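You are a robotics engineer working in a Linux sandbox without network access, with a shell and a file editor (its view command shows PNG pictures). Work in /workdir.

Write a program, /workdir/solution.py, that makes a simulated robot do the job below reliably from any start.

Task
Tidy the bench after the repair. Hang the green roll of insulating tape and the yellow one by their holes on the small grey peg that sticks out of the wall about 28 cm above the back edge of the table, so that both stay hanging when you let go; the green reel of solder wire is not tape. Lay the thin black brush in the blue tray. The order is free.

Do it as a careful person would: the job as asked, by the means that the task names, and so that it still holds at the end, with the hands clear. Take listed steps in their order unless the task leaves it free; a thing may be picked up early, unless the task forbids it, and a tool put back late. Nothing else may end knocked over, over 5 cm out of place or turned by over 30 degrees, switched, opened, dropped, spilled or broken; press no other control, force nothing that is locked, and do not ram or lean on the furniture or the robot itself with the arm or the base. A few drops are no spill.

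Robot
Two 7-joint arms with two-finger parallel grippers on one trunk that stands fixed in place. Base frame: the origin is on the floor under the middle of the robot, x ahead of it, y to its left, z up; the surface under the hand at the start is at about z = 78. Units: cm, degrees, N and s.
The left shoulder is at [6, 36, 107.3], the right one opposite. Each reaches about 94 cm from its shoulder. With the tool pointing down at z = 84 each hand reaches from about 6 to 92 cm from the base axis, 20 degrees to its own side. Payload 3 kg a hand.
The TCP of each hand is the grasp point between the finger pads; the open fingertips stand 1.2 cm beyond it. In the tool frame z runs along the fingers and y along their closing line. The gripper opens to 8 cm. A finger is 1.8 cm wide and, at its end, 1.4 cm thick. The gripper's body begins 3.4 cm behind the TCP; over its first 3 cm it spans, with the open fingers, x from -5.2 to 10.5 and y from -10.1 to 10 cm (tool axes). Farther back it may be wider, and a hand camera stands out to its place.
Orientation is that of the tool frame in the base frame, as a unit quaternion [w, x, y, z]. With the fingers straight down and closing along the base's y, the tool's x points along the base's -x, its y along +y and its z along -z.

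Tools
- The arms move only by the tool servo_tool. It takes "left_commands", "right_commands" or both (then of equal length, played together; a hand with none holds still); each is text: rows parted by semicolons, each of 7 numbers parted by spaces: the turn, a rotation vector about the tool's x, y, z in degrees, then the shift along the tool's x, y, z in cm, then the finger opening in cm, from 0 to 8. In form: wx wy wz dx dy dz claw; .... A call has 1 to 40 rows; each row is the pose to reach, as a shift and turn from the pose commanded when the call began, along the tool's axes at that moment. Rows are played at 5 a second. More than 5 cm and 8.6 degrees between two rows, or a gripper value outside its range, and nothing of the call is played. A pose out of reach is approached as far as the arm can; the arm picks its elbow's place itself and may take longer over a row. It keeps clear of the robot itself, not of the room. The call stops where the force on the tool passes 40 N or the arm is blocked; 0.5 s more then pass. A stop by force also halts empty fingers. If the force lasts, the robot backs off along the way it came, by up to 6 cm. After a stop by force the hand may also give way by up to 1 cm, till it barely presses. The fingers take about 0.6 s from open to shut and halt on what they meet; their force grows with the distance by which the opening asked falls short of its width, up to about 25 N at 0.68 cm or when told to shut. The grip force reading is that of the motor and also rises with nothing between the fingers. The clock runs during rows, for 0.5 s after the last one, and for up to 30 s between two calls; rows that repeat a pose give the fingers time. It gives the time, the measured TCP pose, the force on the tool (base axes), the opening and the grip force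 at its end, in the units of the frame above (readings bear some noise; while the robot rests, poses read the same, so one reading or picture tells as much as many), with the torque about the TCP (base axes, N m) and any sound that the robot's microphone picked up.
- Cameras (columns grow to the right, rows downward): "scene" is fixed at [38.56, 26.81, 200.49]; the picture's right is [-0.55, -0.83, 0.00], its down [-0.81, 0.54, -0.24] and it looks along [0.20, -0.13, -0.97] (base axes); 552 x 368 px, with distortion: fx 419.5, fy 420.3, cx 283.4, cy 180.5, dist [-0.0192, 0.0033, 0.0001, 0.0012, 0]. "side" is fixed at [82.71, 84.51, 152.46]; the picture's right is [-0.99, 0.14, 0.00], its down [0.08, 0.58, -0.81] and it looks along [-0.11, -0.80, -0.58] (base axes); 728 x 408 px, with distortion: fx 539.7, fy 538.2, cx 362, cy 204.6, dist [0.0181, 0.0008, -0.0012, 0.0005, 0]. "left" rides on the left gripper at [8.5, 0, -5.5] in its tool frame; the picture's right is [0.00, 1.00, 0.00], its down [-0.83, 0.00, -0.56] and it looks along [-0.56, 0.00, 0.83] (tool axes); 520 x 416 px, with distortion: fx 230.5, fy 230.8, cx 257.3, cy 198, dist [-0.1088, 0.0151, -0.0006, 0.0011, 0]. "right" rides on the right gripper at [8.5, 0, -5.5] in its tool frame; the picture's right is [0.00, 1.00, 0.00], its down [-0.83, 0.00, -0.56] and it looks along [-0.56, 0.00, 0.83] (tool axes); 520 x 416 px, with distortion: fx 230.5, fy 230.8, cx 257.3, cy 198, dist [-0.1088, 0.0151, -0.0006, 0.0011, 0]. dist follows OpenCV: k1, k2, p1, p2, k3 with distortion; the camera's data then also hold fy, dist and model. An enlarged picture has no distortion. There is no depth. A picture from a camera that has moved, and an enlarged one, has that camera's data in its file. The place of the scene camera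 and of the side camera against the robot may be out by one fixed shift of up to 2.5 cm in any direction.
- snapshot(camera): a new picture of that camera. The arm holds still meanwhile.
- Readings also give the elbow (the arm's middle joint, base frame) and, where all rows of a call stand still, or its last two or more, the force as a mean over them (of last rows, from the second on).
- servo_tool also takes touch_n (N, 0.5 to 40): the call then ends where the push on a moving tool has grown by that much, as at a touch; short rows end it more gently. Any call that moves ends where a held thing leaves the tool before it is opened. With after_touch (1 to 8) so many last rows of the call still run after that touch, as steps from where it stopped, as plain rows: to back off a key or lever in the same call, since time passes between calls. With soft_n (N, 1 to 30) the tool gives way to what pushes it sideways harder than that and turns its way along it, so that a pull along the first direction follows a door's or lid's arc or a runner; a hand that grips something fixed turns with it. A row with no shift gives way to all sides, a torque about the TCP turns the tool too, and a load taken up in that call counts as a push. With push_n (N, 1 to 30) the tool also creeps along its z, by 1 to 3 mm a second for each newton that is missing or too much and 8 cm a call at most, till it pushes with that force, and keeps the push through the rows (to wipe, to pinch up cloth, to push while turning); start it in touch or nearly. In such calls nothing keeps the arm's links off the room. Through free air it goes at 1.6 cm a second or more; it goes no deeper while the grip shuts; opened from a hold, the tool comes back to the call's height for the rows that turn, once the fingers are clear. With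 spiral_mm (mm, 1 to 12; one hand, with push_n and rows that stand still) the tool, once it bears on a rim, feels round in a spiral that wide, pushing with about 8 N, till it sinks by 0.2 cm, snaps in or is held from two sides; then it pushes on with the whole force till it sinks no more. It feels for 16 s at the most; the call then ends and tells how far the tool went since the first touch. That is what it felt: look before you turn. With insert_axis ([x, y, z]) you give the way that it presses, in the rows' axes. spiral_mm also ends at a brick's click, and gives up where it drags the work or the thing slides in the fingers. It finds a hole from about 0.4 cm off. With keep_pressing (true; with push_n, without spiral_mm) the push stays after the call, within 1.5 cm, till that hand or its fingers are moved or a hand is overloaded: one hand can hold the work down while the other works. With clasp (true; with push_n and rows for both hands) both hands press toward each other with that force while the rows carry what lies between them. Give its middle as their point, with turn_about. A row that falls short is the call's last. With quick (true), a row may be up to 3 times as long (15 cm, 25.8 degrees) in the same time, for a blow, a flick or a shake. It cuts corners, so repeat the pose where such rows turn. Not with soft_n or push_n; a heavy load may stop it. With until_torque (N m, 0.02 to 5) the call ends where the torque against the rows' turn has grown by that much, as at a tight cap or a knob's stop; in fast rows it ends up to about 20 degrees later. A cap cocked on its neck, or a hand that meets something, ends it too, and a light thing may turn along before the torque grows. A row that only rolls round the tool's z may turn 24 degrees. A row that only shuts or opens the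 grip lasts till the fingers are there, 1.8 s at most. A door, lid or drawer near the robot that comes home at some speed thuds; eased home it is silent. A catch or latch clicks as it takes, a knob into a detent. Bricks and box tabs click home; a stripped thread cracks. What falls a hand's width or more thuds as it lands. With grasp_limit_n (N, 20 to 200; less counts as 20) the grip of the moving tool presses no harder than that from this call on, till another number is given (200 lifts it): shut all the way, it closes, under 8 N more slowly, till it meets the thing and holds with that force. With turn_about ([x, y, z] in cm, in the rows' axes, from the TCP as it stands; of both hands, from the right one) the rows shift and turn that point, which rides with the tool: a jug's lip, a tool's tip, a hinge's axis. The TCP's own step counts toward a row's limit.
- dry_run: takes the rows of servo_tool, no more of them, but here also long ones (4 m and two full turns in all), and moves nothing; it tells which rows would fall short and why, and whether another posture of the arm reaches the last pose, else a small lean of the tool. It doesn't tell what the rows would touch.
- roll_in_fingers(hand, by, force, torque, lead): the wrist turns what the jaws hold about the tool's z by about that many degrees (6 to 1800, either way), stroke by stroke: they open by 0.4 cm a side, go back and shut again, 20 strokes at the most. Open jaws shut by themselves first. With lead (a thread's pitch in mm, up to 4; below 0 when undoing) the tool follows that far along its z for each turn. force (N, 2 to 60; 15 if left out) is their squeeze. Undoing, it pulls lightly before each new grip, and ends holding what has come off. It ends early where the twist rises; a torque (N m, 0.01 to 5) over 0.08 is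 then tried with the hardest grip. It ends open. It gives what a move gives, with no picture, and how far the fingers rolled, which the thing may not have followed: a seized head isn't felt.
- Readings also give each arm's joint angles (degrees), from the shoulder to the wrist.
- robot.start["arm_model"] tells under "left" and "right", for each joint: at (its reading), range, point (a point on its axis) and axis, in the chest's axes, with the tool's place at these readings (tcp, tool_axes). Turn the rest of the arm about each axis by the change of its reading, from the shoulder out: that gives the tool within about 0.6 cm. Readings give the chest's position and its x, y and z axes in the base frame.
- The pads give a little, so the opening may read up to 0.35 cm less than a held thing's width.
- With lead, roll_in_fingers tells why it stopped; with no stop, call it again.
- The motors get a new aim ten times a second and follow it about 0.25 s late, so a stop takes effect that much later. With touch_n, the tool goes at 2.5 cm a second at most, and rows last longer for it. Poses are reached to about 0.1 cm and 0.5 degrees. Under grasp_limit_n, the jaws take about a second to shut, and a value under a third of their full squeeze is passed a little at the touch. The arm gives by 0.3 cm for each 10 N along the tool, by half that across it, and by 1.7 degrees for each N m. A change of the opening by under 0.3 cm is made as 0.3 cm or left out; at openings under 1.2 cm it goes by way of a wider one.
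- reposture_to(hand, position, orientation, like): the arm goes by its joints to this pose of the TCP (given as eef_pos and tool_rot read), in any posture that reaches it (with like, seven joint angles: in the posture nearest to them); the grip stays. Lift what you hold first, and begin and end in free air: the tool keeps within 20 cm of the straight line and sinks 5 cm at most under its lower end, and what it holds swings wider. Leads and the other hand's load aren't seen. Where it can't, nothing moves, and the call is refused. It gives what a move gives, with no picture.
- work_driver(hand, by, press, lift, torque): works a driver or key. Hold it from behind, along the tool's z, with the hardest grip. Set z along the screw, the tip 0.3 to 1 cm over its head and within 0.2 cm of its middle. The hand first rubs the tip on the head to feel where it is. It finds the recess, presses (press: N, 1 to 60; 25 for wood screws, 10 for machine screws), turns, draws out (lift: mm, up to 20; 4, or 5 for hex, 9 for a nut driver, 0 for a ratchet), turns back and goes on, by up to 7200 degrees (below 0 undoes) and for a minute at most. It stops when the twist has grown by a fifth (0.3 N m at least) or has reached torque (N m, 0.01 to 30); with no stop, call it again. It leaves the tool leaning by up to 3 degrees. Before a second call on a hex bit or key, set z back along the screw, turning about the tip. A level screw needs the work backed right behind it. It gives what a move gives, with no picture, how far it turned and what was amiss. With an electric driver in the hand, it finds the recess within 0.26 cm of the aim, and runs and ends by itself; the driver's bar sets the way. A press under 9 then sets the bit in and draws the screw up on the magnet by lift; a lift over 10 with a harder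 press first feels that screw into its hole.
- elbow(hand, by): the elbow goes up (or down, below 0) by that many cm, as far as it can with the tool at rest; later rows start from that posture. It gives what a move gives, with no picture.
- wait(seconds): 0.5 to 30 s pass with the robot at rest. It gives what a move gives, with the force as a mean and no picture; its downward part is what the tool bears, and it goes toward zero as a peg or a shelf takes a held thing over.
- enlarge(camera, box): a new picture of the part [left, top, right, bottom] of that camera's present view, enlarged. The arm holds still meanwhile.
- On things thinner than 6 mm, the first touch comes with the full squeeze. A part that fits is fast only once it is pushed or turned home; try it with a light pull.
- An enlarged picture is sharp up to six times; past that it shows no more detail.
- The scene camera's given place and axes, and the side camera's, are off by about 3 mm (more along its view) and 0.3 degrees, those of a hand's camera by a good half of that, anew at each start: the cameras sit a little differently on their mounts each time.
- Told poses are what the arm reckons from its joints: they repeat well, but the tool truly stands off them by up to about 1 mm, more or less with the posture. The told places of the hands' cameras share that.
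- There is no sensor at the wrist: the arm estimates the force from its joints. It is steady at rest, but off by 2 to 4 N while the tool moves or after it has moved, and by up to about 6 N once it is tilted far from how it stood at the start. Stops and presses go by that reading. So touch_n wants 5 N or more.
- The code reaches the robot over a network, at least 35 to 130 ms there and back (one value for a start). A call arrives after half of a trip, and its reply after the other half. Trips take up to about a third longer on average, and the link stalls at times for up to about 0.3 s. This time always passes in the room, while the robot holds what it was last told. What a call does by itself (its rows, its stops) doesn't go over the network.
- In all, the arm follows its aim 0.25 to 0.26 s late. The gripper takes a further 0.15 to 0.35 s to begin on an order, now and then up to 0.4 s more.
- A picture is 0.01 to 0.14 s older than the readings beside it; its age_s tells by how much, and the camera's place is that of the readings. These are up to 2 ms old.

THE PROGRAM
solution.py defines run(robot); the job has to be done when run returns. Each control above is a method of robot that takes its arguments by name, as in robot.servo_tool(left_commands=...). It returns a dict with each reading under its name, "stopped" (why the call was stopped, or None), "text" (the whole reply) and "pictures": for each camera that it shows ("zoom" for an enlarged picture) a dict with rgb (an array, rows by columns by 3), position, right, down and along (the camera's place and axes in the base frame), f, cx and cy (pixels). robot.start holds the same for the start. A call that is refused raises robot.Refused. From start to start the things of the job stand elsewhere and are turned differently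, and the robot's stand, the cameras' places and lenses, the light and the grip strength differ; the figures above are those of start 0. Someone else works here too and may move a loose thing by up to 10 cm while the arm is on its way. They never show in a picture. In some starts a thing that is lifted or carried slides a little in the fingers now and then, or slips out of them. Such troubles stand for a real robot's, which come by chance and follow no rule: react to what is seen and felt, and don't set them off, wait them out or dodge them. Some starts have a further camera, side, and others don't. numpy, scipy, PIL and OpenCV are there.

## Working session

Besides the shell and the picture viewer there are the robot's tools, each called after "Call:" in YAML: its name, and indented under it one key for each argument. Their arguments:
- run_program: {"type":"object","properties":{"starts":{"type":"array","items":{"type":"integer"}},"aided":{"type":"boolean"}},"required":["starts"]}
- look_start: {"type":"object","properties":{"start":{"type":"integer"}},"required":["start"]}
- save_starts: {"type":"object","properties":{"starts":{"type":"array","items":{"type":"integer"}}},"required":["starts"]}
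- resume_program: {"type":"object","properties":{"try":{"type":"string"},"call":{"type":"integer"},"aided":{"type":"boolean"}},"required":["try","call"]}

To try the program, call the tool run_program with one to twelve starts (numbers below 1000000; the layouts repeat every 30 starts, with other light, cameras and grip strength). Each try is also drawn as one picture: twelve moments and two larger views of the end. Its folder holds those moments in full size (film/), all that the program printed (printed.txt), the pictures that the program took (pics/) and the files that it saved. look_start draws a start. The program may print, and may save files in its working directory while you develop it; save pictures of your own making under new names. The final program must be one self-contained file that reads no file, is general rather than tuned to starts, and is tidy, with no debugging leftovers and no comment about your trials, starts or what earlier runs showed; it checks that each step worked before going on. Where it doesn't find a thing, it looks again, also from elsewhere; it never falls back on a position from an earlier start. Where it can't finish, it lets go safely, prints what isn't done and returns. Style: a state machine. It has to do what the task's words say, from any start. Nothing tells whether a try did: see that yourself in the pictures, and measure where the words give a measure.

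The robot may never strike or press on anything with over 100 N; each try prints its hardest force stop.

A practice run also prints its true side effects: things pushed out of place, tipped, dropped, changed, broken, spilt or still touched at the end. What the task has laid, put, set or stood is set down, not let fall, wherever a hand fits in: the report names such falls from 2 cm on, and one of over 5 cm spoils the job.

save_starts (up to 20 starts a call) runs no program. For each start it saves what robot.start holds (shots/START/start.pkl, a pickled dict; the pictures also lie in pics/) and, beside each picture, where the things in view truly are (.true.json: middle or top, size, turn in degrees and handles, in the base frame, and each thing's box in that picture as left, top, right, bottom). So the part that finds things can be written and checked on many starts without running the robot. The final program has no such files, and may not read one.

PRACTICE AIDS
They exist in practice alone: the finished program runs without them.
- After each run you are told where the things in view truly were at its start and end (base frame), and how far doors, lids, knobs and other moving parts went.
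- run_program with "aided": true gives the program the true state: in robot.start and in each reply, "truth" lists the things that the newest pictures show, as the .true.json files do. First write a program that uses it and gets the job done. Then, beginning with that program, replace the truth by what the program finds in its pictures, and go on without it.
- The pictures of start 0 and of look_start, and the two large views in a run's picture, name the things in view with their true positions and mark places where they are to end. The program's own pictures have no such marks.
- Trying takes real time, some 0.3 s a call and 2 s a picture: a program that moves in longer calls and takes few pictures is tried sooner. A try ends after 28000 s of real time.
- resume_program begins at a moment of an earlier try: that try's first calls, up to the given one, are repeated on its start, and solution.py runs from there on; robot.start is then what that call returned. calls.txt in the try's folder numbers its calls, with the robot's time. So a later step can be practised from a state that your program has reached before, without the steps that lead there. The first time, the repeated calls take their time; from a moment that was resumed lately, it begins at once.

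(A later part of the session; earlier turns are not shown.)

Call:
run_program:
  starts: [0]
  aided: true

```text
start 0: the program ran to its end; ended at 271 s after 197 calls; force stops 0; side effects: none; picture: runs/007_start0/film.png
truly, at the start (base frame, cm): insulating tape middle [74.5, 26.5, 78.9], turned -90.0 degrees; tape peg top [101.0, 35.0, 106.5], turned -90.0 degrees; insulating tape middle [66.5, 26.0, 78.9], turned -90.0 degrees; anti-static brush middle [36.5, 3.8, 78.7], turned -157.0 degrees; parts tray top [32.0, -27.0, 78.3], turned 0.0 degrees; yellow and red screwdriver middle [58.8, 0.7, 80.8], turned -75.0 degrees; remote exit key middle [61.5, -2.2, 79.7], slid to -0.0 (shut 0.0, open 0.1); remote channel down key middle [58.5, -2.3, 79.7], slid to -0.0 (shut 0.0, open 0.1); remote text key middle [57.3, -2.4, 79.7], slid to -0.0 (shut 0.0, open 0.1); remote number three key middle [56.0, -2.6, 79.7], slid to -0.0 (shut 0.0, open 0.1); remote right arrow key middle [62.8, -1.4, 79.7], slid to -0.0 (shut 0.0, open 0.1); remote play key middle [64.2, -1.9, 79.7], slid to -0.0 (shut 0.0, open 0.1); remote number six key middle [54.9, -2.7, 79.7], slid to -0.0 (shut 0.0, open 0.1); remote down arrow key middle [61.6, -0.5, 79.7], slid to -0.0 (shut 0.0, open 0.1); remote mute key middle [57.1, -0.9, 79.7], slid to -0.0 (shut 0.0, open 0.1); remote number nine key middle [53.8, -2.8, 79.7], slid to -0.0 (shut 0.0, open 0.1)
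truly, at the end (base frame, cm): insulating tape middle [102.4, 35.0, 104.7], turned -5.0 degrees; tape peg top [101.0, 35.0, 106.5], turned -90.0 degrees; insulating tape middle [100.2, 35.0, 104.9], turned -47.0 degrees; anti-static brush middle [32.3, -24.2, 79.1], turned -150.0 degrees; parts tray top [32.0, -27.0, 78.3], turned 0.0 degrees; heating plate dial middle [48.6, 37.3, 81.1], turned to 0.0 degrees (shut 0.0, open 270.0); heating plate middle [56.0, 43.5, 81.5], turned -90.0 degrees; soldering iron middle [62.4, -48.5, 82.1], turned 90.0 degrees; charger start key middle [47.3, -36.3, 79.7], slid to -0.0 (shut 0.0, open 0.2); battery charger middle [53.5, -33.5, 79.9], turned -90.0 degrees; cell tester slider middle [52.3, 29.3, 80.7], slid to -0.0 (shut 0.0, open 0.4); soldering iron lead middle [58.8, -42.6, 78.8]; cell tester middle [50.5, 26.5, 79.4], turned -90.0 degrees; soldering iron stand middle [60.8, -48.5, 80.8], turned 90.0 degrees; triple-a cell middle [57.8, 26.5, 78.9], turned -90.0 degrees; spare phone battery middle [50.0, -24.4, 78.2], turned -88.0 degrees
truly, parts that move: remote exit key slides from 0 (shut) to 1 (open) mm: -0 at the start, -0 to -0 on the way, -0 at the end; remote channel down key slides from 0 (shut) to 1 (open) mm: -0 at the start, -0 to -0 on the way, -0 at the end; remote text key slides from 0 (shut) to 1 (open) mm: -0 at the start, -0 to -0 on the way, -0 at the end; remote number three key slides from 0 (shut) to 1 (open) mm: -0 at the start, -0 to -0 on the way, -0 at the end; remote right arrow key slides from 0 (shut) to 1 (open) mm: -0 at the start, -0 to -0 on the way, -0 at the end; remote play key slides from 0 (shut) to 1 (open) mm: -0 at the start, -0 to -0 on the way, -0 at the end; remote number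 six key slides from 0 (shut) to 1 (open) mm: -0 at the start, -0 to -0 on the way, -0 at the end; remote down arrow key slides from 0 (shut) to 1 (open) mm: -0 at the start, -0 to -0 on the way, -0 at the end
the green roll: it is not in sight
the green roll: it is not in sight
the green roll: it is not in sight
Not done: the green roll is not put away (it is not in sight).
```

```bash
cd /workdir; ls; ls runs/007_start0; cat runs/007_start0/log.txt | head -200
```

```text
dev
pics
runs
shots
solution.py
start0
view
calls.txt
film
film.png
log.txt
meta.pkl
pics
printed.txt
solution.py
      truth insu[74.5, 26.5, 78.9]/-90/0 insu[66.5, 26.0, 78.9]/-90/0 anti[36.5, 3.8, 78.7]/-157/0 part[32.0, -27.0, 78.3]/0/None
STATE next_task 
  #1 servo r 3.0 [47.98, -41.37, 117.24] w 8.0 [7, -25, -12, 129, -5, 76, -3] F [-1.2, 1.3, -0.1] 
      truth part[32.0, -27.0, 80.0]/0/0
STATE find_peg the green roll
  #2 servo l 5.2 [70.01, 38.03, 120.03] w 8.0 [-2, 0, 0, 108, 1, 46, -3] F [0.7, 0.3, 0.8] 
      truth 
  #4 servo l 7.2 [69.99, 22.0, 119.94] w 8.0 [6, 2, 8, 105, -9, 47, 18] F [0.3, 0.2, -0.4] 
  #7 servo l 9.8 [84.94, 34.62, 117.99] w 8.0 [1, 25, 0, 81, -1, 39, 46] F [0.3, -0.5, 0.3] 
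  #10 servo l 12.4 [89.93, 33.83, 109.93] w 8.0 [8, 36, -7, 87, 14, -2, 81] F [-0.5, -0.5, 0.7] 
  #13 servo l 14.3 [83.79, 30.86, 105.83] w 8.0 [12, 28, -10, 102, 1, 2, 65] F [-0.9, 0.4, 0.6] 
  #16 servo l 16.7 [76.68, 31.06, 108.11] w 8.0 [3, 16, 1, 104, -3, 35, 36] F [0.5, 0.7, -0.4] 
   peg [104.7   34.84 106.1 ] [-1.     0.009 -0.002] 0.93
STATE find_roll the green roll
  #17 servo l 18.8 [72.39, 21.9, 103.06] w 8.0 [6, 33, 8, 76, -2, 81, 13] F [0.0, 0.6, 0.0] 
  #19 servo l 20.0 [74.94, 26.34, 103.08] w 8.0 [3, 37, 7, 70, -2, 84, 9] F [0.6, -0.2, 0.3] 
  #21 servo l 21.2 [74.89, 31.28, 103.01] w 8.0 [0, 35, 6, 72, -2, 83, 5] F [1.0, 0.7, -0.4] 
  #23 servo l 23.3 [78.41, 26.37, 103.02] w 8.0 [4, 48, 6, 51, -3, 92, 9] F [1.6, 0.3, 0.2] 
  #25 servo l 24.8 [74.89, 21.35, 103.13] w 8.0 [7, 39, 7, 66, -2, 86, 14] F [1.6, 0.6, 0.4] 
  #27 servo l 26.9 [70.94, 26.24, 103.0] w 8.0 [3, 28, 7, 84, -2, 78, 9] F [1.1, 0.0, 0.5] 
   found [74.5  26.32 78.9 ] [-0. -0.  1.] 1.0
STATE grip_roll the green roll
   plan [74.5  26.32 79.55] wrist -7 z [ 0.  0. -1.] 8.0 cost 0.04
  #30 servo l 31.6 [74.45, 26.35, 94.58] w 8.0 [1, 32, 8, 91, -5, 57, -4] F [0.1, -0.1, 0.7] 
  #31 servo l 33.0 [74.54, 26.3, 88.53] w 8.0 [0, 38, 9, 93, -7, 50, -3] F [0.7, 0.3, 0.0] 
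   see [74.52 26.36 78.9 ] [-0. -0.  1.] 0.99 tool [0.05 0.05 9.63]
  #33 servo l 37.3 [74.54, 26.39, 79.55] w 8.0 [1, 47, 8, 92, -8, 42, -2] F [1.2, -0.2, 0.8] 
   see [74.63 26.35 78.9 ] [-0.  0.  1.] 1.0 tool [-0.1  -0.01  0.65]
  #35 servo l 39.1 [74.54, 26.39, 79.57] w 5.95 [1, 46, 8, 92, -8, 42, -2] F [1.2, -0.3, 0.8] 
      truth insu[74.5, 26.4, 79.0]/-90/0
  #36 servo l 40.7 [74.55, 26.24, 88.51] w 5.95 [1, 38, 9, 92, -7, 51, -3] F [1.1, 0.3, -0.6] 
      truth insu[74.5, 26.3, 87.9]/-90/0
   see [74.54 26.16 87.93] [ 0.01 -0.    1.  ] 1.0 tool [-0.01 -0.08  0.58]
  #38 servo l 42.3 [74.39, 26.4, 94.54] w 5.95 [1, 32, 9, 92, -6, 56, -3] F [1.1, -0.3, -1.0] 
      truth insu[74.4, 26.4, 94.0]/-90/0
STATE carry_roll the green roll
  #39 servo l 45.0 [78.15, 31.06, 103.07] w 5.95 [7, 22, -3, 104, -1, 29, 49] F [0.5, -0.4, -0.1] 
      truth insu[78.4, 31.0, 102.5]/-33/25
  #40 servo l 47.2 [86.21, 33.03, 109.13] w 5.95 [12, 30, -10, 96, 14, 6, 82] F [0.6, 0.6, 0.0] 
      truth insu[86.7, 33.0, 108.8]/22/50
  #41 servo l 48.5 [93.32, 34.97, 108.62] w 5.95 [-1, 47, 5, 78, 13, -15, 75] F [-0.5, -0.1, 0.0] 
      truth insu[93.9, 34.9, 108.4]/38/70
   see [ 93.97  34.91 108.53] [-0.94  0.03  0.34] 1.0 tool [ 0.05 -0.14  0.64]
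STATE hang_roll the green roll
  #43 servo l 49.5 [94.37, 35.01, 108.47] w 5.95 [1, 49, 3, 74, 14, -13, 76] F [0.0, -0.3, 0.7] 
      truth insu[94.9, 35.0, 108.3]/39/70
  #44 servo l 51.6 [97.56, 34.85, 106.79] w 5.95 [2, 59, 1, 58, 14, -8, 76] F [-0.1, 0.2, 1.0] 
      truth insu[98.1, 34.8, 106.6]/39/71
  #45 servo l 53.0 [99.33, 34.91, 106.03] w 5.95 [3, 67, -3, 45, 14, -2, 79] F [-0.8, 0.4, 1.7] 
      truth insu[99.9, 34.9, 105.9]/38/70
   see [100.02  34.89 105.98] [-0.94  0.03  0.33] 0.94 tool [ 0.02 -0.19  0.66]
  #47 servo l 54.4 [99.33, 34.91, 106.05] w 7.95 [4, 67, -4, 46, 14, -2, 79] F [-0.4, 0.5, 1.7] 
      truth insu[101.1, 34.9, 104.8]/16/86
  #48 servo l 55.9 [97.52, 34.87, 106.68] w 7.95 [2, 60, 2, 58, 14, -9, 76] F [-0.1, -0.6, 2.1] 
  #49 servo l 57.6 [94.42, 35.07, 108.61] w 7.95 [1, 50, 3, 73, 15, -13, 74] F [-0.2, -0.2, 0.7] 
  #50 servo l 58.6 [93.33, 35.01, 108.61] w 7.95 [-1, 47, 6, 78, 14, -15, 73] F [0.0, -0.4, 0.9] 
  #51 servo l 60.1 [86.2, 32.93, 109.09] w 7.95 [13, 30, -11, 96, 14, 5, 82] F [0.2, -0.7, 1.7] 
STATE check_roll the green roll
  #52 servo l 62.3 [78.14, 31.16, 103.13] w 7.95 [8, 22, -4, 103, 0, 30, 49] F [0.3, 0.8, -0.1] 
STATE next_task the green roll
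STATE find_roll the yellow roll
  #55 servo l 64.8 [72.45, 22.0, 103.13] w 7.95 [6, 32, 6, 77, -1, 81, 13] F [0.7, 0.6, -0.1] 
  #57 servo l 66.2 [66.9, 25.77, 102.97] w 7.95 [4, 20, 6, 96, 0, 74, 10] F [1.4, 0.2, -0.3] 
  #59 servo l 67.3 [66.86, 30.79, 103.14] w 7.95 [1, 19, 4, 97, 0, 75, 5] F [1.7, 1.0, 0.8] 
  #61 servo l 68.7 [70.42, 25.83, 103.01] w 7.95 [4, 27, 6, 85, -1, 78, 10] F [0.2, 0.2, 0.9] 
  #63 servo l 70.0 [66.83, 20.87, 103.11] w 7.95 [7, 22, 7, 93, 0, 75, 14] F [1.6, 0.9, -0.1] 
  #65 servo l 71.3 [62.88, 25.81, 103.02] w 7.95 [4, 13, 6, 106, 1, 71, 10] F [0.5, 0.3, 0.6] 
   found [66.51 25.83 78.9 ] [ 0. -0.  1.] 0.99
STATE grip_roll the yellow roll
   plan [66.51 25.83 79.55] wrist 10 z [-0.  0. -1.] 8.0 cost 0.21
  #68 servo l 76.2 [66.52, 25.83, 94.62] w 7.95 [5, 20, 5, 112, -3, 50, 11] F [0.7, -0.4, 0.6] 
  #69 servo l 77.4 [66.57, 25.86, 88.55] w 7.95 [5, 25, 5, 113, -3, 42, 12] F [0.7, -0.5, 1.0] 
   see [66.6  25.91 78.9 ] [ 0. -0.  1.] 0.94 tool [0.01 0.01 9.65]
  #71 servo l 81.8 [66.61, 25.83, 79.54] w 7.95 [5, 36, 4, 112, -4, 32, 12] F [0.9, 1.6, 0.5] 
   see [66.65 25.87 78.9 ] [ 0. -0.  1.] 0.9 tool [-0.04  0.05  0.64]
  #73 servo l 83.2 [66.6, 25.84, 79.54] w 6.15 [5, 36, 4, 112, -4, 32, 12] F [1.0, 1.2, 0.4] 
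      truth insu[66.5, 25.8, 79.0]/-90/0
  #74 servo l 84.7 [66.56, 25.9, 88.5] w 6.15 [5, 25, 4, 114, -4, 41, 12] F [1.1, 1.6, -0.1] 
      truth insu[66.5, 25.9, 87.9]/-90/1
      truth insu[66.5, 25.9, 88.0]/-90/1
   see [66.53 25.84 87.94] [ 0.02 -0.02  1.  ] 0.94 tool [ 0.04 -0.07  0.56]
  #76 servo l 86.3 [66.52, 25.81, 94.6] w 6.15 [5, 20, 5, 111, -2, 50, 11] F [0.9, 0.5, 0.1] 
      truth insu[66.4, 25.8, 94.0]/-90/1
STATE carry_roll the yellow roll
  #77 servo l 88.6 [78.18, 31.09, 103.12] w 6.15 [8, 22, -5, 103, 0, 30, 49] F [0.2, 0.2, -0.2] 
      truth insu[78.4, 31.0, 102.5]/-48/24
  #78 servo l 90.9 [86.21, 32.93, 109.12] w 6.15 [13, 30, -11, 96, 15, 5, 81] F [-0.6, 0.1, 0.1] 
      truth insu[86.7, 32.8, 108.8]/-1/50
  #79 servo l 92.3 [93.32, 35.04, 108.66] w 6.15 [-1, 47, 5, 78, 14, -15, 74] F [-0.6, 0.7, 0.1] 
      truth insu[93.9, 34.9, 108.5]/-1/69
   see [ 93.98  34.96 108.53] [-0.93  0.03  0.36] 0.91 tool [ 0.07 -0.11  0.67]
STATE hang_roll the yellow roll
  #81 servo l 94.0 [94.27, 35.02, 108.47] w 6.15 [0, 50, 5, 74, 14, -14, 74] F [-0.7, -0.8, 1.5] 
      truth insu[94.8, 34.9, 108.3]/-2/70
  #82 servo l 96.2 [97.53, 34.96, 106.68] w 6.15 [2, 59, 1, 59, 15, -8, 75] F [-0.9, 0.6, -0.2] 
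      truth insu[98.1, 34.9, 106.5]/-2/69
  #83 servo l 97.6 [99.3, 34.92, 106.11] w 6.15 [4, 67, -4, 46, 15, -3, 79] F [-0.7, 0.2, 0.4] 
      truth insu[102.4, 35.0, 104.7]/-4/86 insu[99.9, 34.8, 105.9]/-1/70
      truth insu[99.9, 34.8, 106.0]/-1/70
   see [ 99.86  34.69 106.04] [-0.94  0.05  0.34] 0.86 tool [ 0.22 -0.13  0.55]
  #85 servo l 99.0 [99.3, 34.94, 106.11] w 8.0 [4, 67, -4, 46, 15, -2, 79] F [-0.5, 0.3, 0.4] 
      truth insu[102.4, 35.0, 104.7]/-5/86 insu[99.8, 34.9, 105.1]/-6/76
  #86 servo l 99.9 [97.52, 35.01, 106.72] w 8.0 [2, 59, 2, 58, 15, -8, 75] F [-0.6, -0.1, 1.8] 
      truth insu[100.2, 35.0, 104.9]/-47/85
  #87 servo l 100.9 [94.25, 34.94, 108.46] w 8.0 [-1, 50, 6, 74, 15, -14, 72] F [-0.3, -0.5, 0.1] 
  #88 servo l 101.8 [93.33, 35.12, 108.69] w 8.0 [0, 47, 5, 77, 16, -15, 72] F [0.2, -0.9, 1.3] 
  #89 servo l 103.4 [86.27, 32.88, 109.12] w 8.0 [15, 30, -13, 95, 19, 6, 78] F [-0.7, 0.1, 1.0] 
STATE check_roll the yellow roll
  #90 servo l 105.6 [78.13, 31.12, 103.1] w 8.0 [12, 22, -9, 103, 2, 30, 47] F [-0.6, 0.7, 0.4] 
STATE next_task the yellow roll
STATE find_roll the green roll
  #93 servo l 107.9 [77.8, 34.95, 107.12] w 8.0 [2, 22, -2, 94, 0, 48, 0] F [0.2, 0.9, -0.5] 
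  #95 servo l 109.8 [72.37, 21.94, 103.07] w 8.0 [10, 32, 2, 77, 1, 81, 12] F [0.3, -0.4, 0.2] 
  #97 servo l 113.9 [72.42, 0.31, 103.03] w 8.0 [19, 61, 25, 29, -16, 100, 32] F [2.0, 0.8, 0.3] 
  #99 servo l 118.2 [72.59, 43.74, 103.33] w 8.0 [-20, 32, 19, 78, -11, 82, -1] F [1.3, -0.3, 0.7] 
  #101 servo l 121.7 [48.4, 22.04, 103.0] w 8.0 [-12, -10, 28, 133, 8, 66, 12] F [1.1, 0.4, 0.3] 
  #103 servo l 125.3 [77.51, 21.93, 106.43] w 8.0 [-9, 29, 26, 86, -17, 57, 21] F [0.0, 0.3, 1.5] 
  #105 servo l 129.7 [48.42, 47.9, 102.83] w 8.0 [-30, -10, 15, 135, 0, 65, -16] F [0.6, 0.0, 0.0] 
  #107 servo l 136.4 [48.24, -3.9, 102.81] w 8.0 [-2, 18, 47, 108, -6, 68, 48] F [0.3, 0.3, -1.1] 
  #109 servo l 139.7 [28.36, 21.97, 103.12] w 8.0 [0, -51, 27, 162, 24, 77, 8] F [0.3, 0.4, 1.3] 
  #111 servo l 143.6 [48.0, 41.28, 117.34] w 8.0 [-18, -25, 9, 129, 4, 76, -11] F [0.5, 1.1, 0.0] 
!! SETBACK FIND_ROLL it is not in sight
STATE recover the green roll
STATE next_task the green roll
STATE find_roll the green roll
  #114 servo l 148.2 [72.45, 22.16, 103.03] w 8.0 [-3, 34, 20, 76, -8, 82, 17] F [0.8, 0.0, 1.5] 
  #116 servo l 151.7 [72.19, 0.02, 103.03] w 8.0 [27, 61, 0, 27, 5, 101, 28] F [1.8, 0.5, 0.3] 
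  #118 servo l 156.0 [72.51, 44.01, 103.15] w 8.0 [-2, 30, -6, 80, 2, 80, -8] F [0.4, 0.8, 0.1] 
  #120 servo l 160.2 [48.48, 21.87, 103.19] w 8.0 [12, -9, 5, 133, 4, 66, 15] F [1.1, 0.3, 1.3] 
  #122 servo l 163.7 [77.52, 22.0, 106.48] w 8.0 [10, 26, 2, 86, -4, 56, 14] F [0.7, -0.8, 0.4] 
  #124 servo l 167.2 [48.29, 48.0, 103.04] w 8.0 [-6, -10, -9, 135, -4, 66, -12] F [2.0, -0.5, 0.8] 
  #126 servo l 172.6 [48.61, -4.01, 102.82] w 8.0 [22, 14, 21, 107, 2, 68, 42] F [0.4, 0.7, -0.9] 
  #128 servo l 176.0 [28.29, 21.97, 102.97] w 8.0 [20, -46, 9, 163, 11, 73, 21] F [1.2, 0.5, 0.3] 
  #130 servo l 179.6 [48.06, 41.46, 117.36] w 8.0 [6, -25, -11, 129, -5, 76, -4] F [0.2, 0.2, 0.8] 
!! SETBACK FIND_ROLL it is not in sight
STATE recover the green roll
STATE next_task the green roll
STATE find_roll the green roll
  #133 servo l 183.7 [72.5, 22.13, 102.99] w 8.0 [13, 32, -3, 76, 3, 81, 10] F [0.0, 0.4, 1.5] 
  #135 servo l 187.8 [72.2, 0.04, 103.04] w 8.0 [34, 63, -27, 26, 28, 102, 23] F [0.7, 0.4, 0.7] 
  #137 servo l 191.9 [72.34, 43.94, 103.17] w 8.0 [21, 36, -38, 79, 19, 83, -17] F [-0.2, 1.0, 0.4] 
  #139 servo l 195.5 [48.37, 22.05, 103.15] w 8.0 [52, -11, -34, 133, -3, 66, 21] F [0.3, 0.2, 0.0] 
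  #141 servo l 198.8 [77.51, 21.93, 106.45] w 8.0 [38, 30, -34, 86, 18, 57, 2] F [0.7, 0.1, 0.7] 
  #143 servo l 202.3 [48.26, 47.99, 103.13] w 8.0 [33, -15, -46, 134, -14, 67, -4] F [1.8, -0.7, 1.2] 
  #145 servo l 207.3 [48.57, -4.04, 102.74] w 8.0 [58, 14, -18, 106, 11, 69, 35] F [-0.2, 0.2, 0.6] 
  #147 servo l 210.8 [28.31, 22.02, 103.04] w 8.0 [47, -48, -18, 164, -7, 72, 38] F [0.7, 0.2, 0.8] 
  #149 servo l 214.3 [48.15, 41.27, 117.31] w 8.0 [42, -33, -39, 128, -21, 80, 11] F [0.1, -0.1, 0.0] 
!! SETBACK FIND_ROLL it is not in sight
STATE recover the green roll
  #152 servo l 216.2 [47.98, 41.39, 117.34] w 8.0 [42, -34, -39, 128, -21, 80, 12] F [0.1, 0.5, 0.8] 
STATE next_task the green roll
STATE find_tray the brush
  #153 servo r 218.5 [37.49, -30.07, 102.23] w 8.0 [12, -26, -3, 150, 2, 73, 9] F [0.1, -0.1, 0.5] 
      truth part[32.0, -27.0, 80.0]/0/0
  #155 servo r 220.1 [35.3, -26.93, 102.21] w 8.0 [14, -30, 0, 153, 5, 73, 12] F [0.3, -2.2, 1.0] 
  #157 servo r 221.2 [35.27, -21.92, 102.2] w 8.0 [18, -26, 4, 151, 9, 72, 17] F [-1.9, -2.0, -0.1] 
  #159 servo r 222.5 [38.86, -26.98, 102.24] w 8.0 [13, -22, 0, 147, 4, 73, 12] F [-1.2, -0.2, 1.2] 
  #161 servo r 223.8 [35.28, -31.97, 102.22] w 8.0 [10, -31, -4, 154, 0, 74, 7] F [-0.8, -0.5, 1.9] 
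  #163 servo r 225.1 [31.35, -26.94, 102.18] w 8.0 [15, -37, 2, 159, 6, 76, 14] F [0.7, -1.2, 1.5] 
   tray [ 31.85 -26.95  81.5 ] [1. 0. 0.] 0.89
STATE find_brush the brush
  #165 servo r 229.8 [33.44, 0.03, 103.12] w 8.0 [26, -11, 24, 134, 14, 63, 42] F [0.6, 0.4, 1.2] 
      truth 
  #168 servo r 231.3 [36.68, 3.74, 103.1] w 8.0 [25, -2, 25, 125, 10, 63, 45] F [-0.4, -0.1, -0.2] 
  #170 servo r 232.5 [36.66, 8.8, 103.09] w 8.0 [27, 5, 26, 118, 6, 64, 50] F [-0.6, -1.1, -0.2] 
  #172 servo r 233.8 [40.24, 3.83, 103.1] w 8.0 [24, 2, 24, 121, 8, 64, 44] F [-1.7, -0.5, 2.0] 
  #174 servo r 235.2 [36.66, -1.24, 102.98] w 8.0 [23, -8, 22, 132, 11, 63, 39] F [0.1, 0.2, 2.0] 
  #176 servo r 236.5 [32.59, 3.84, 103.14] w 8.0 [26, -6, 27, 130, 12, 63, 46] F [-0.3, -1.3, -0.2] 
   found [36.26  3.75 78.8 ] [-0.92 -0.4   0.  ] 0.98
STATE grip_brush the brush
   plan [34.15  2.83 79.4 ] wrist -31 z [-0. -0. -1.] 3.6 cost 0.61
  #179 servo r 242.4 [34.18, 2.79, 94.41] w 3.6 [27, -1, 27, 140, 0, 40, 30] F [0.4, -0.1, 0.2] 
  #180 servo r 243.5 [34.14, 2.89, 88.38] w 3.6 [27, 8, 26, 141, -6, 32, 35] F [-0.1, 0.4, 2.8] 
   see [36.44  3.75 78.8 ] [-0.92 -0.4  -0.  ] 1.0 tool [-2.52 -0.16  9.56]
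  #182 servo r 247.9 [34.36, 2.79, 79.46] w 3.6 [33, 22, 18, 140, -20, 20, 45] F [-1.1, 0.6, 2.1] 
   see [36.36  3.75 78.8 ] [-0.92 -0.4  -0.  ] 0.98 tool [-2.21  0.09  0.67]
  #184 servo r 249.2 [34.38, 2.77, 79.41] w 0.93 [33, 22, 18, 140, -20, 20, 45] F [-1.4, 0.6, 1.8] 
      truth anti[36.5, 3.7, 78.8]/-156/1
STATE lay_brush the brush
  #185 servo r 250.6 [34.32, 2.79, 84.48] w 0.93 [29, 14, 23, 141, -13, 26, 40] F [-1.5, 0.1, -0.9] 
      truth anti[36.5, 3.8, 83.8]/-156/1
   see [36.6   3.87 83.86] [-0.91 -0.41 -0.02] 0.76 tool [-2.52  0.07  0.62]
   plan [ 30.25 -25.35  79.72] wrist 6 z [ 0.  0. -1.] 1.9 cost 1.76
  #188 servo r 255.3 [30.19, -25.37, 95.17] w 0.93 [-15, -59, 49, 174, 47, 63, -39] F [0.0, 0.5, 0.0] 
      truth anti[32.3, -24.2, 94.5]/-150/0 part[32.0, -27.0, 80.0]/0/0
      truth anti[32.2, -24.2, 94.6]/-150/0
  #190 servo r 262.2 [30.25, -25.35, 79.73] w 0.93 [-45, -57, 103, 170, 96, 55, -63] F [-1.3, -0.9, 0.5] 
      truth anti[32.3, -24.2, 79.1]/-150/0
  #191 servo r 263.1 [30.26, -25.34, 79.74] w 1.93 [-45, -57, 103, 169, 95, 55, -62] F [-0.6, -0.6, 1.0] 
  #192 servo r 264.9 [30.22, -25.38, 89.84] w 1.93 [-28, -66, 73, 174, 70, 68, -51] F [-0.6, 1.5, -0.5] 
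STATE check_brush the brush
  #193 servo r 266.6 [35.33, -26.96, 102.16] w 8.0 [-54, -61, 59, 149, 42, 95, -27] F [0.1, -0.7, -0.2] 
STATE next_task the brush
STATE finish 
  #196 servo l 268.2 [47.96, 41.39, 117.35] w 8.0 [41, -34, -39, 128, -21, 80, 12] F [0.8, 0.2, 1.3] 
  #197 servo r 270.6 [48.16, -41.38, 117.27] w 8.0 [-76, -45, 51, 126, 33, 87, -38] F [-1.4, 1.0, 0.3] 
      truth 
RESULT [(False, 12), (np.True_, 0), (True, 0)]
```

```bash
cd /workdir; cat dev/parts/a_base.py dev/parts/b_roll.py
```

```text
"""Hang both rolls of insulating tape on the wall peg and lay the brush in the blue tray.

The left hand hangs the rolls and the right hand lays the brush. Things are found by fitting their
shapes to camera pictures, and are looked at again before every grip and every release.
Units are cm, degrees and N. Places are in the base frame unless said otherwise.
"""
import itertools
from dataclasses import dataclass, field
from enum import Enum, auto
from typing import NamedTuple

import cv2
import numpy as np
from scipy import ndimage
from scipy.spatial import cKDTree
from scipy.spatial.transform import Rotation

X, Y, UP = np.eye(3)
TABLE_Z = 78.0
PEG_Z = TABLE_Z + 28.0

ROLL_RADIUS, ROLL_HALF, CORE_RADIUS, HOLE_RADIUS = 3.1, 0.9, 2.07, 1.7
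BRUSH_HALF, BRUSH_NECK, HANDLE_RADIUS, HEAD_RADIUS, BRUSH_HEIGHT = 7.75, 4.3, 0.48, 0.7, 0.8
TRAY_HALF, TRAY_RIM, TRAY_FLOOR = np.array([10.0, 13.0]), 3.5, 0.3
FLANGE_RADIUS, ROD_RADIUS = 1.4, 0.3
PEG_BEND, PEG_TIP = (6.55, 0.4), (7.77, 1.4)  # out from the flange, and up


# ---------------------------------------------------------------- geometry

def unit(v):
    return v / np.maximum(np.linalg.norm(v, axis=-1, keepdims=True), 1e-9)


def angle(a, b):
    return np.degrees(np.arccos(np.clip(unit(a) @ unit(b), -1, 1)))


def turn(axis, degrees):
    return Rotation.from_rotvec(unit(axis) * degrees, degrees=True).as_matrix()


def heading(degrees):
    return turn(UP, degrees) @ X


def orient(yaw=0, pitch=0, roll=0):
    """Tool axes as columns: fingers down, rolled, pitched forward, then yawed."""
    return turn(UP, yaw) @ turn(Y, -pitch) @ np.diag([-1.0, 1, -1]) @ turn(UP, roll)


def ring(axis, count):
    """Unit vectors all round an axis."""
    first = unit(np.cross(axis, np.eye(3)[np.argmin(np.abs(axis))]))
    t = np.linspace(0, 2 * np.pi, count, endpoint=False)[:, None]
    return np.cos(t) * first + np.sin(t) * np.cross(axis, first)


def square(half, step):
    """The offsets (x, y, 0) of a square grid; rows run along x and columns along y."""
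    ticks = step * np.arange(-round(half / step), round(half / step) + 1)
    return np.stack(np.meshgrid(ticks, ticks, [0.0], indexing='ij'), -1)[:, :, 0]


def at_height(place, z):
    return np.array([place[0], place[1], z], float)


def rod_sides(a, b, radius, eye, count):
    """Points along both edges of a round rod from a to b, as the eye sees it."""
    line = np.linspace(a, b, count)
    aside = radius * unit(np.cross(b - a, eye - line))
    return np.vstack([line + aside, line - aside])


class Pose(NamedTuple):
    """A place of the TCP with the tool's axes as columns."""
    at: np.ndarray
    axes: np.ndarray

    def to_tool(self, points):
        return (points - self.at) @ self.axes

    def to_base(self, points):
        return self.at + np.asarray(points) @ self.axes.T

    def backed(self, distance):
        return Pose(self.at - distance * self.axes[:, 2], self.axes)

    def raised(self, distance):
        return Pose(self.at + distance * UP, self.axes)


class Thing(NamedTuple):
    """A roll, the brush, the peg's flange or the tray, with how well the pictures bear it out."""
    centre: np.ndarray
    axis: np.ndarray
    score: float = 0.0


def best_of(things):
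    return max(things, key=lambda thing: thing.score, default=Thing(np.zeros(3), UP))


def finger_boxes(opening):
    """The fingers as boxes (low corner, high corner) in the tool frame."""
    inner = opening / 2
    boxes = [((-0.95, inner, -1.0), (0.95, inner + 1.45, 1.2)),
             ((-1.1, inner + 0.4, -3.4), (1.1, inner + 2.7, -1.0))]
    mirrored = [((lo[0], -hi[1], lo[2]), (hi[0], -lo[1], hi[2])) for lo, hi in boxes]
    return np.array(boxes + mirrored)


BODY_BOXES = np.array([((-2.4, -10.2, -5.0), (2.4, 10.2, -3.7)),     # palm
                       ((-3.3, -10.4, -11.0), (3.3, 10.4, -5.0)),
                       ((-5.3, -3.0, -11.0), (10.6, 3.0, -3.4)),     # camera and its bracket
                       ((-6.0, -6.0, -25.0), (6.0, 6.0, -11.0))])    # wrist


# ---------------------------------------------------------------- pictures

class View:
    """A picture with its camera model. `clear` marks the pixels that the camera's own hand leaves free."""

    def __init__(self, picture, gain=1.0, hand=None, opening=8.0):
        self.rgb = cv2.GaussianBlur(picture['rgb'].astype(np.float32), (0, 0), 0.6) * np.float32(gain)
        self.eye = np.array(picture['position'], float)
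        self.axes = np.array([picture['right'], picture['down'], picture['along']], float)
        self.focal = np.array([picture['f'], picture.get('fy', picture['f'])], float)
        self.middle = np.array([picture['cx'], picture['cy']], float)
        self.lens = np.array(picture.get('dist', np.zeros(5)), float)
        self.size = np.array(self.rgb.shape[1::-1])
        self.clear = np.ones(self.rgb.shape[:2], np.float32)
        if hand is not None:
            self._hide_hand(hand, opening)

    def _hide_hand(self, hand, opening):
        u, v = np.meshgrid(np.arange(0, self.size[0], 2.0), np.arange(0, self.size[1], 2.0))
        rays, eye = self.rays(np.stack([u, v], -1)) @ hand.axes, hand.to_tool(self.eye)
        hit = np.zeros(u.shape, bool)
        for box in [*finger_boxes(opening), BODY_BOXES[0]]:
            enter, leave = np.sort((box - eye)[:, None, None] / (rays + 1e-9), axis=0)
            hit |= (enter.max(-1) < leave.min(-1)) & (leave.min(-1) > 0)
        hit = ndimage.binary_dilation(hit, iterations=2)
        self.clear = cv2.resize(np.float32(~hit), tuple(self.size), interpolation=cv2.INTER_NEAREST)

    def project(self, points):
        """Pixels of points; far outside the picture for points that the camera can't see."""
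        local = (points - self.eye) @ self.axes.T
        x, y = np.moveaxis(local[..., :2] / np.maximum(local[..., 2:], 1e-3), -1, 0)
        r2 = np.minimum(x * x + y * y, 4.0)
        k1, k2, p1, p2, k3 = self.lens
        radial = 1 + r2 * (k1 + r2 * (k2 + r2 * k3))
        bent = np.stack([x * radial + 2 * p1 * x * y + p2 * (r2 + 2 * x * x),
                         y * radial + 2 * p2 * x * y + p1 * (r2 + 2 * y * y)], -1)
        return np.where((r2 < 4.0)[..., None], bent * self.focal + self.middle, -1e4)

    def rays(self, pixels):
        pixels = np.asarray(pixels, float)
        matrix = np.array([[self.focal[0], 0, self.middle[0]], [0, self.focal[1], self.middle[1]], [0, 0, 1]])
        flat = cv2.undistortPoints(pixels.reshape(-1, 1, 2), matrix, self.lens).reshape(pixels.shape)
        return unit(np.concatenate([flat, np.ones_like(flat[..., :1])], -1) @ self.axes)

    def on_level(self, pixel, z):
        ray = self.rays(pixel)
        return self.eye + ray * (z - self.eye[2]) / min(ray[2], -1e-3)

    def pixel_size(self, point):
        return max((point - self.eye) @ self.axes[2], 1.0) / self.focal[0]

    def sample(self, image, points):
        """Values of an image of this view at the points; zero outside it."""
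        pixels = self.project(points).astype(np.float32)
        values = cv2.remap(image, pixels.reshape(-1, pixels.shape[-2], 2), None, cv2.INTER_LINEAR)
        return values.reshape(pixels.shape[:-1] + image.shape[2:])

    def blueness(self):
        red, _, blue = np.moveaxis(self.rgb, -1, 0)
        return (blue - red) / (blue + red + 10)

    def sees(self, points):
        return self.sample(self.clear, points) > 0.99

    def share(self, mask, points):
        """The share of the visible points that fall on a mask."""
        seen = self.sees(points)
        return float(self.sample(np.float32(mask), points)[seen].mean()) if seen.any() else 0.0


def white_gain(picture):
    """Channel gains that turn the palm, at the foot of a hand camera's picture, neutral."""
    height, width = picture['rgb'].shape[:2]
    palm = np.median(picture['rgb'][height - 20:height - 4, width // 8:-width // 8].reshape(-1, 3), axis=0) + 1
    return np.clip(palm.mean() / palm, 0.85, 1.18)


def signed_distance(mask):
    """Pixels to the edge of a mask, below zero inside it."""
    outside, inside = (cv2.distanceTransform(np.uint8(m), cv2.DIST_L2, cv2.DIST_MASK_PRECISE) for m in (~mask, mask))
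    return cv2.GaussianBlur(np.clip(np.where(mask, 0.5 - inside, outside - 0.5), -300, 300), (0, 0), 0.8)


def fit_outline(outline, start, fields, hold_z=0.0, hold_axis=0.0, reach=1.0):
    """Moves a thing until its outline lies on the edges in all views.

    `fields` pairs each view with its distance to the edges. `hold_z` and `hold_axis` keep the
    height and the tilt near their first values, and `reach` is how far off the start may be.
    """
    centre, axis = start.centre.copy(), start.axis.copy()
    probes = np.vstack([np.zeros(3), 0.03 * np.eye(3)])[:, None]
    for tolerance in np.geomspace(reach, 0.12, 16):
        normal, pull = np.diag([0.3, 0.3, 0.3, 2, 2, 2]), np.zeros(6)
        for view, field in fields:
            points = outline(centre, axis, view.eye)
            points = points[view.sees(points)]
            if len(points) < 8:
                continue
            values = view.sample(field, points + probes) * view.pixel_size(centre)
            slope = np.clip((values[1:] - values[0]).T / 0.03, -1.5, 1.5)
            rows = np.hstack([slope, np.cross(points - centre, slope)])
            weighted = rows.T / (1 + (values[0] / tolerance) ** 2) ** 2
            normal, pull = normal + weighted @ rows, pull - weighted @ values[0]
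        tilt = np.hstack([np.zeros(3), np.cross(axis, UP)])
        normal[2, 2] += hold_z
        pull[2] += hold_z * (start.centre[2] - centre[2])
        if abs(start.axis[2]) > 0.99:
            normal[3:5, 3:5] += hold_axis * np.eye(2)
            pull[3:] += hold_axis * np.cross(axis, start.axis)
        else:
            normal += hold_axis * np.outer(tilt, tilt)
            pull += hold_axis * tilt * (start.axis[2] - axis[2])
        step = np.linalg.solve(normal, pull)
        centre, axis = centre + step[:3], Rotation.from_rotvec(step[3:]).apply(axis)
    return Thing(centre, axis)


def outline_match(points, view, field, slack=0.15):
    """The share of the visible outline points that lie on an edge."""
    points = points[view.sees(points)]
    if len(points) < 8:
        return 0.0
    return float(np.mean(np.abs(view.sample(field, points)) < 0.8 + slack / view.pixel_size(points.mean(0))))


class Finder:
    """Fits a kind of thing to its colour in some views. Subclasses give `masks`, `outline` and `rate`."""

    def __init__(self, views):
        self.views = views
        self.field_sets = [[(view, signed_distance(mask)) for view, mask in zip(views, masks)]
                           for masks in zip(*map(self.masks, views))]

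    def fit(self, guess, **options):
        """The best fit from a guess; the first kind of mask is trusted most."""
        fits = []
        for rank, fields in enumerate(self.field_sets):
            thing = fit_outline(self.outline, guess, fields, **options)
            marks, weights = np.transpose([self.rate(thing, view, field) for view, field in fields])
            score = marks @ weights / max(weights.sum(), 1e-6)
            fits.append(thing._replace(score=score * (0.94 if rank else 1.0)))
            if score > 0.9:
                break
        return best_of(fits)

    def along_sight(self, place, z):
        """Where a thing that the first view shows at `place` would be if it were at height z."""
        eye = self.views[0].eye
        return eye + (place - eye) * (z - eye[2]) / (place[2] - eye[2])


# ---------------------------------------------------------------- the rolls

def near_face(centre, axis, eye):
    """The middle of the roll's face that is turned to the eye."""
    return centre + ROLL_HALF * axis * np.sign((eye - centre) @ axis + 1e-9)


def roll_silhouette(centre, axis, eye):
    out = ring(axis, 60)
    wall_seen = out @ (eye - centre) > ROLL_RADIUS
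    rims = []
    for side in (axis, -axis):
        face_seen = side @ (eye - centre) > ROLL_HALF
        rims.append(centre + ROLL_HALF * side + ROLL_RADIUS * out[wall_seen != face_seen])
    return np.vstack(rims)


def roll_core(centre, axis, eye):
    return near_face(centre, axis, eye) + CORE_RADIUS * ring(axis, 40)


class RollFinder(Finder):
    """Finds the roll of one colour: a ring of tape of the right size round a card core."""

    def __init__(self, views, colour):
        self.colour = colour
        super().__init__(views)

    def masks(self, view):
        """A strict mask of the tape's colour, and a loose one for where its gloss pales it."""
        red, green, blue = np.moveaxis(view.rgb, -1, 0)
        if self.colour == 'green':
            depth = (green - np.maximum(red, blue)) / (green + 6)
            return depth > 0.14, depth > 0.06
        depth = (np.minimum(red, green) - blue) / (np.minimum(red, green) + 6) * (green < 1.15 * red)
        return (depth > 0.46) & (green > 0.7 * red), (depth > 0.34) & (green > 0.75 * red)

    @staticmethod
    def outline(centre, axis, eye):
        if abs(unit(eye - centre) @ axis) < 0.2:
            return roll_silhouette(centre, axis, eye)
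        return np.vstack([roll_silhouette(centre, axis, eye), roll_core(centre, axis, eye)])

    @staticmethod
    def rate(roll, view, field):
        """How well a view shows the roll's rim, tape and core (0 to 1), and how much that view counts."""
        shape = roll.centre, roll.axis, view.eye
        facing = abs(unit(view.eye - roll.centre) @ roll.axis)
        face, out = near_face(*shape), ring(roll.axis, 40)
        seen = view.sees(face + ROLL_RADIUS * out).mean()
        if facing < 0.2 or seen < 0.4:
            return 0.0, 0.0
        tape = view.share(field < 0, face + (ROLL_RADIUS + CORE_RADIUS) / 2 * out)
        hollow = view.share(field > 0, face + 0.8 * HOLE_RADIUS * out)
        card = view.share(view.blueness() < -0.04, face + (CORE_RADIUS + HOLE_RADIUS) / 2 * out)
        rim = outline_match(roll_silhouette(*shape), view, field)
        core = outline_match(roll_core(*shape), view, field)
        return np.sqrt(rim * core * tape * hollow) * (0.6 + 0.4 * card), facing * seen

    def patches(self, near, within):
        """Where the patches of the colour, and the holes in them, would lie at the height of `near`."""
        places = []
        for view, field in self.field_sets[0][:2]:
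            _, labels, stats, middles = cv2.connectedComponentsWithStats(np.uint8((field < 0) & (view.clear > 0)))
            for label in np.flatnonzero(stats[1:, cv2.CC_STAT_AREA] >= 30) + 1:
                holes, count = ndimage.label(ndimage.binary_fill_holes(labels == label) & (field > 0))
                hole_middles = [np.argwhere(holes == hole).mean(0)[::-1] for hole in range(1, min(count, 4) + 1)]
                for pixel in [middles[label], *hole_middles]:
                    place = view.on_level(pixel, near[2])
                    large = stats[label, cv2.CC_STAT_AREA] * view.pixel_size(place) ** 2 > 4
                    new = all(np.linalg.norm(place - other) > 1.2 for other in places)
                    if large and new and np.linalg.norm(place - near) < within:
                        places.append(place)
        return places

    def search(self, near, within):
        """The best roll round a place on the bench: lying flat on the table, or else in any pose."""
        places = self.patches(at_height(near, TABLE_Z + 1.5), within)
        best = best_of(self.fit(Thing(at_height(place, TABLE_Z + ROLL_HALF), UP), hold_z=1e3, hold_axis=1e4)
                       for place in places)
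        if best.score > 0.85:
            return best
        poses = [(2.5, UP), (6.5, UP)]
        poses += [(2.0, turn(heading(yaw), 30) @ UP) for yaw in range(0, 360, 120)]
        poses += [(ROLL_RADIUS, turn(heading(yaw), 75) @ UP) for yaw in range(0, 360, 60)]
        for place, (height, axis) in itertools.product(places, poses):
            roll = self.fit(Thing(self.along_sight(place, TABLE_Z + height), axis), reach=1.5)
            if roll.score > best.score + 0.03 and roll.centre[2] > TABLE_Z:
                best = roll
        return best._replace(axis=best.axis * np.sign(best.axis[2] + 1e-9))
```

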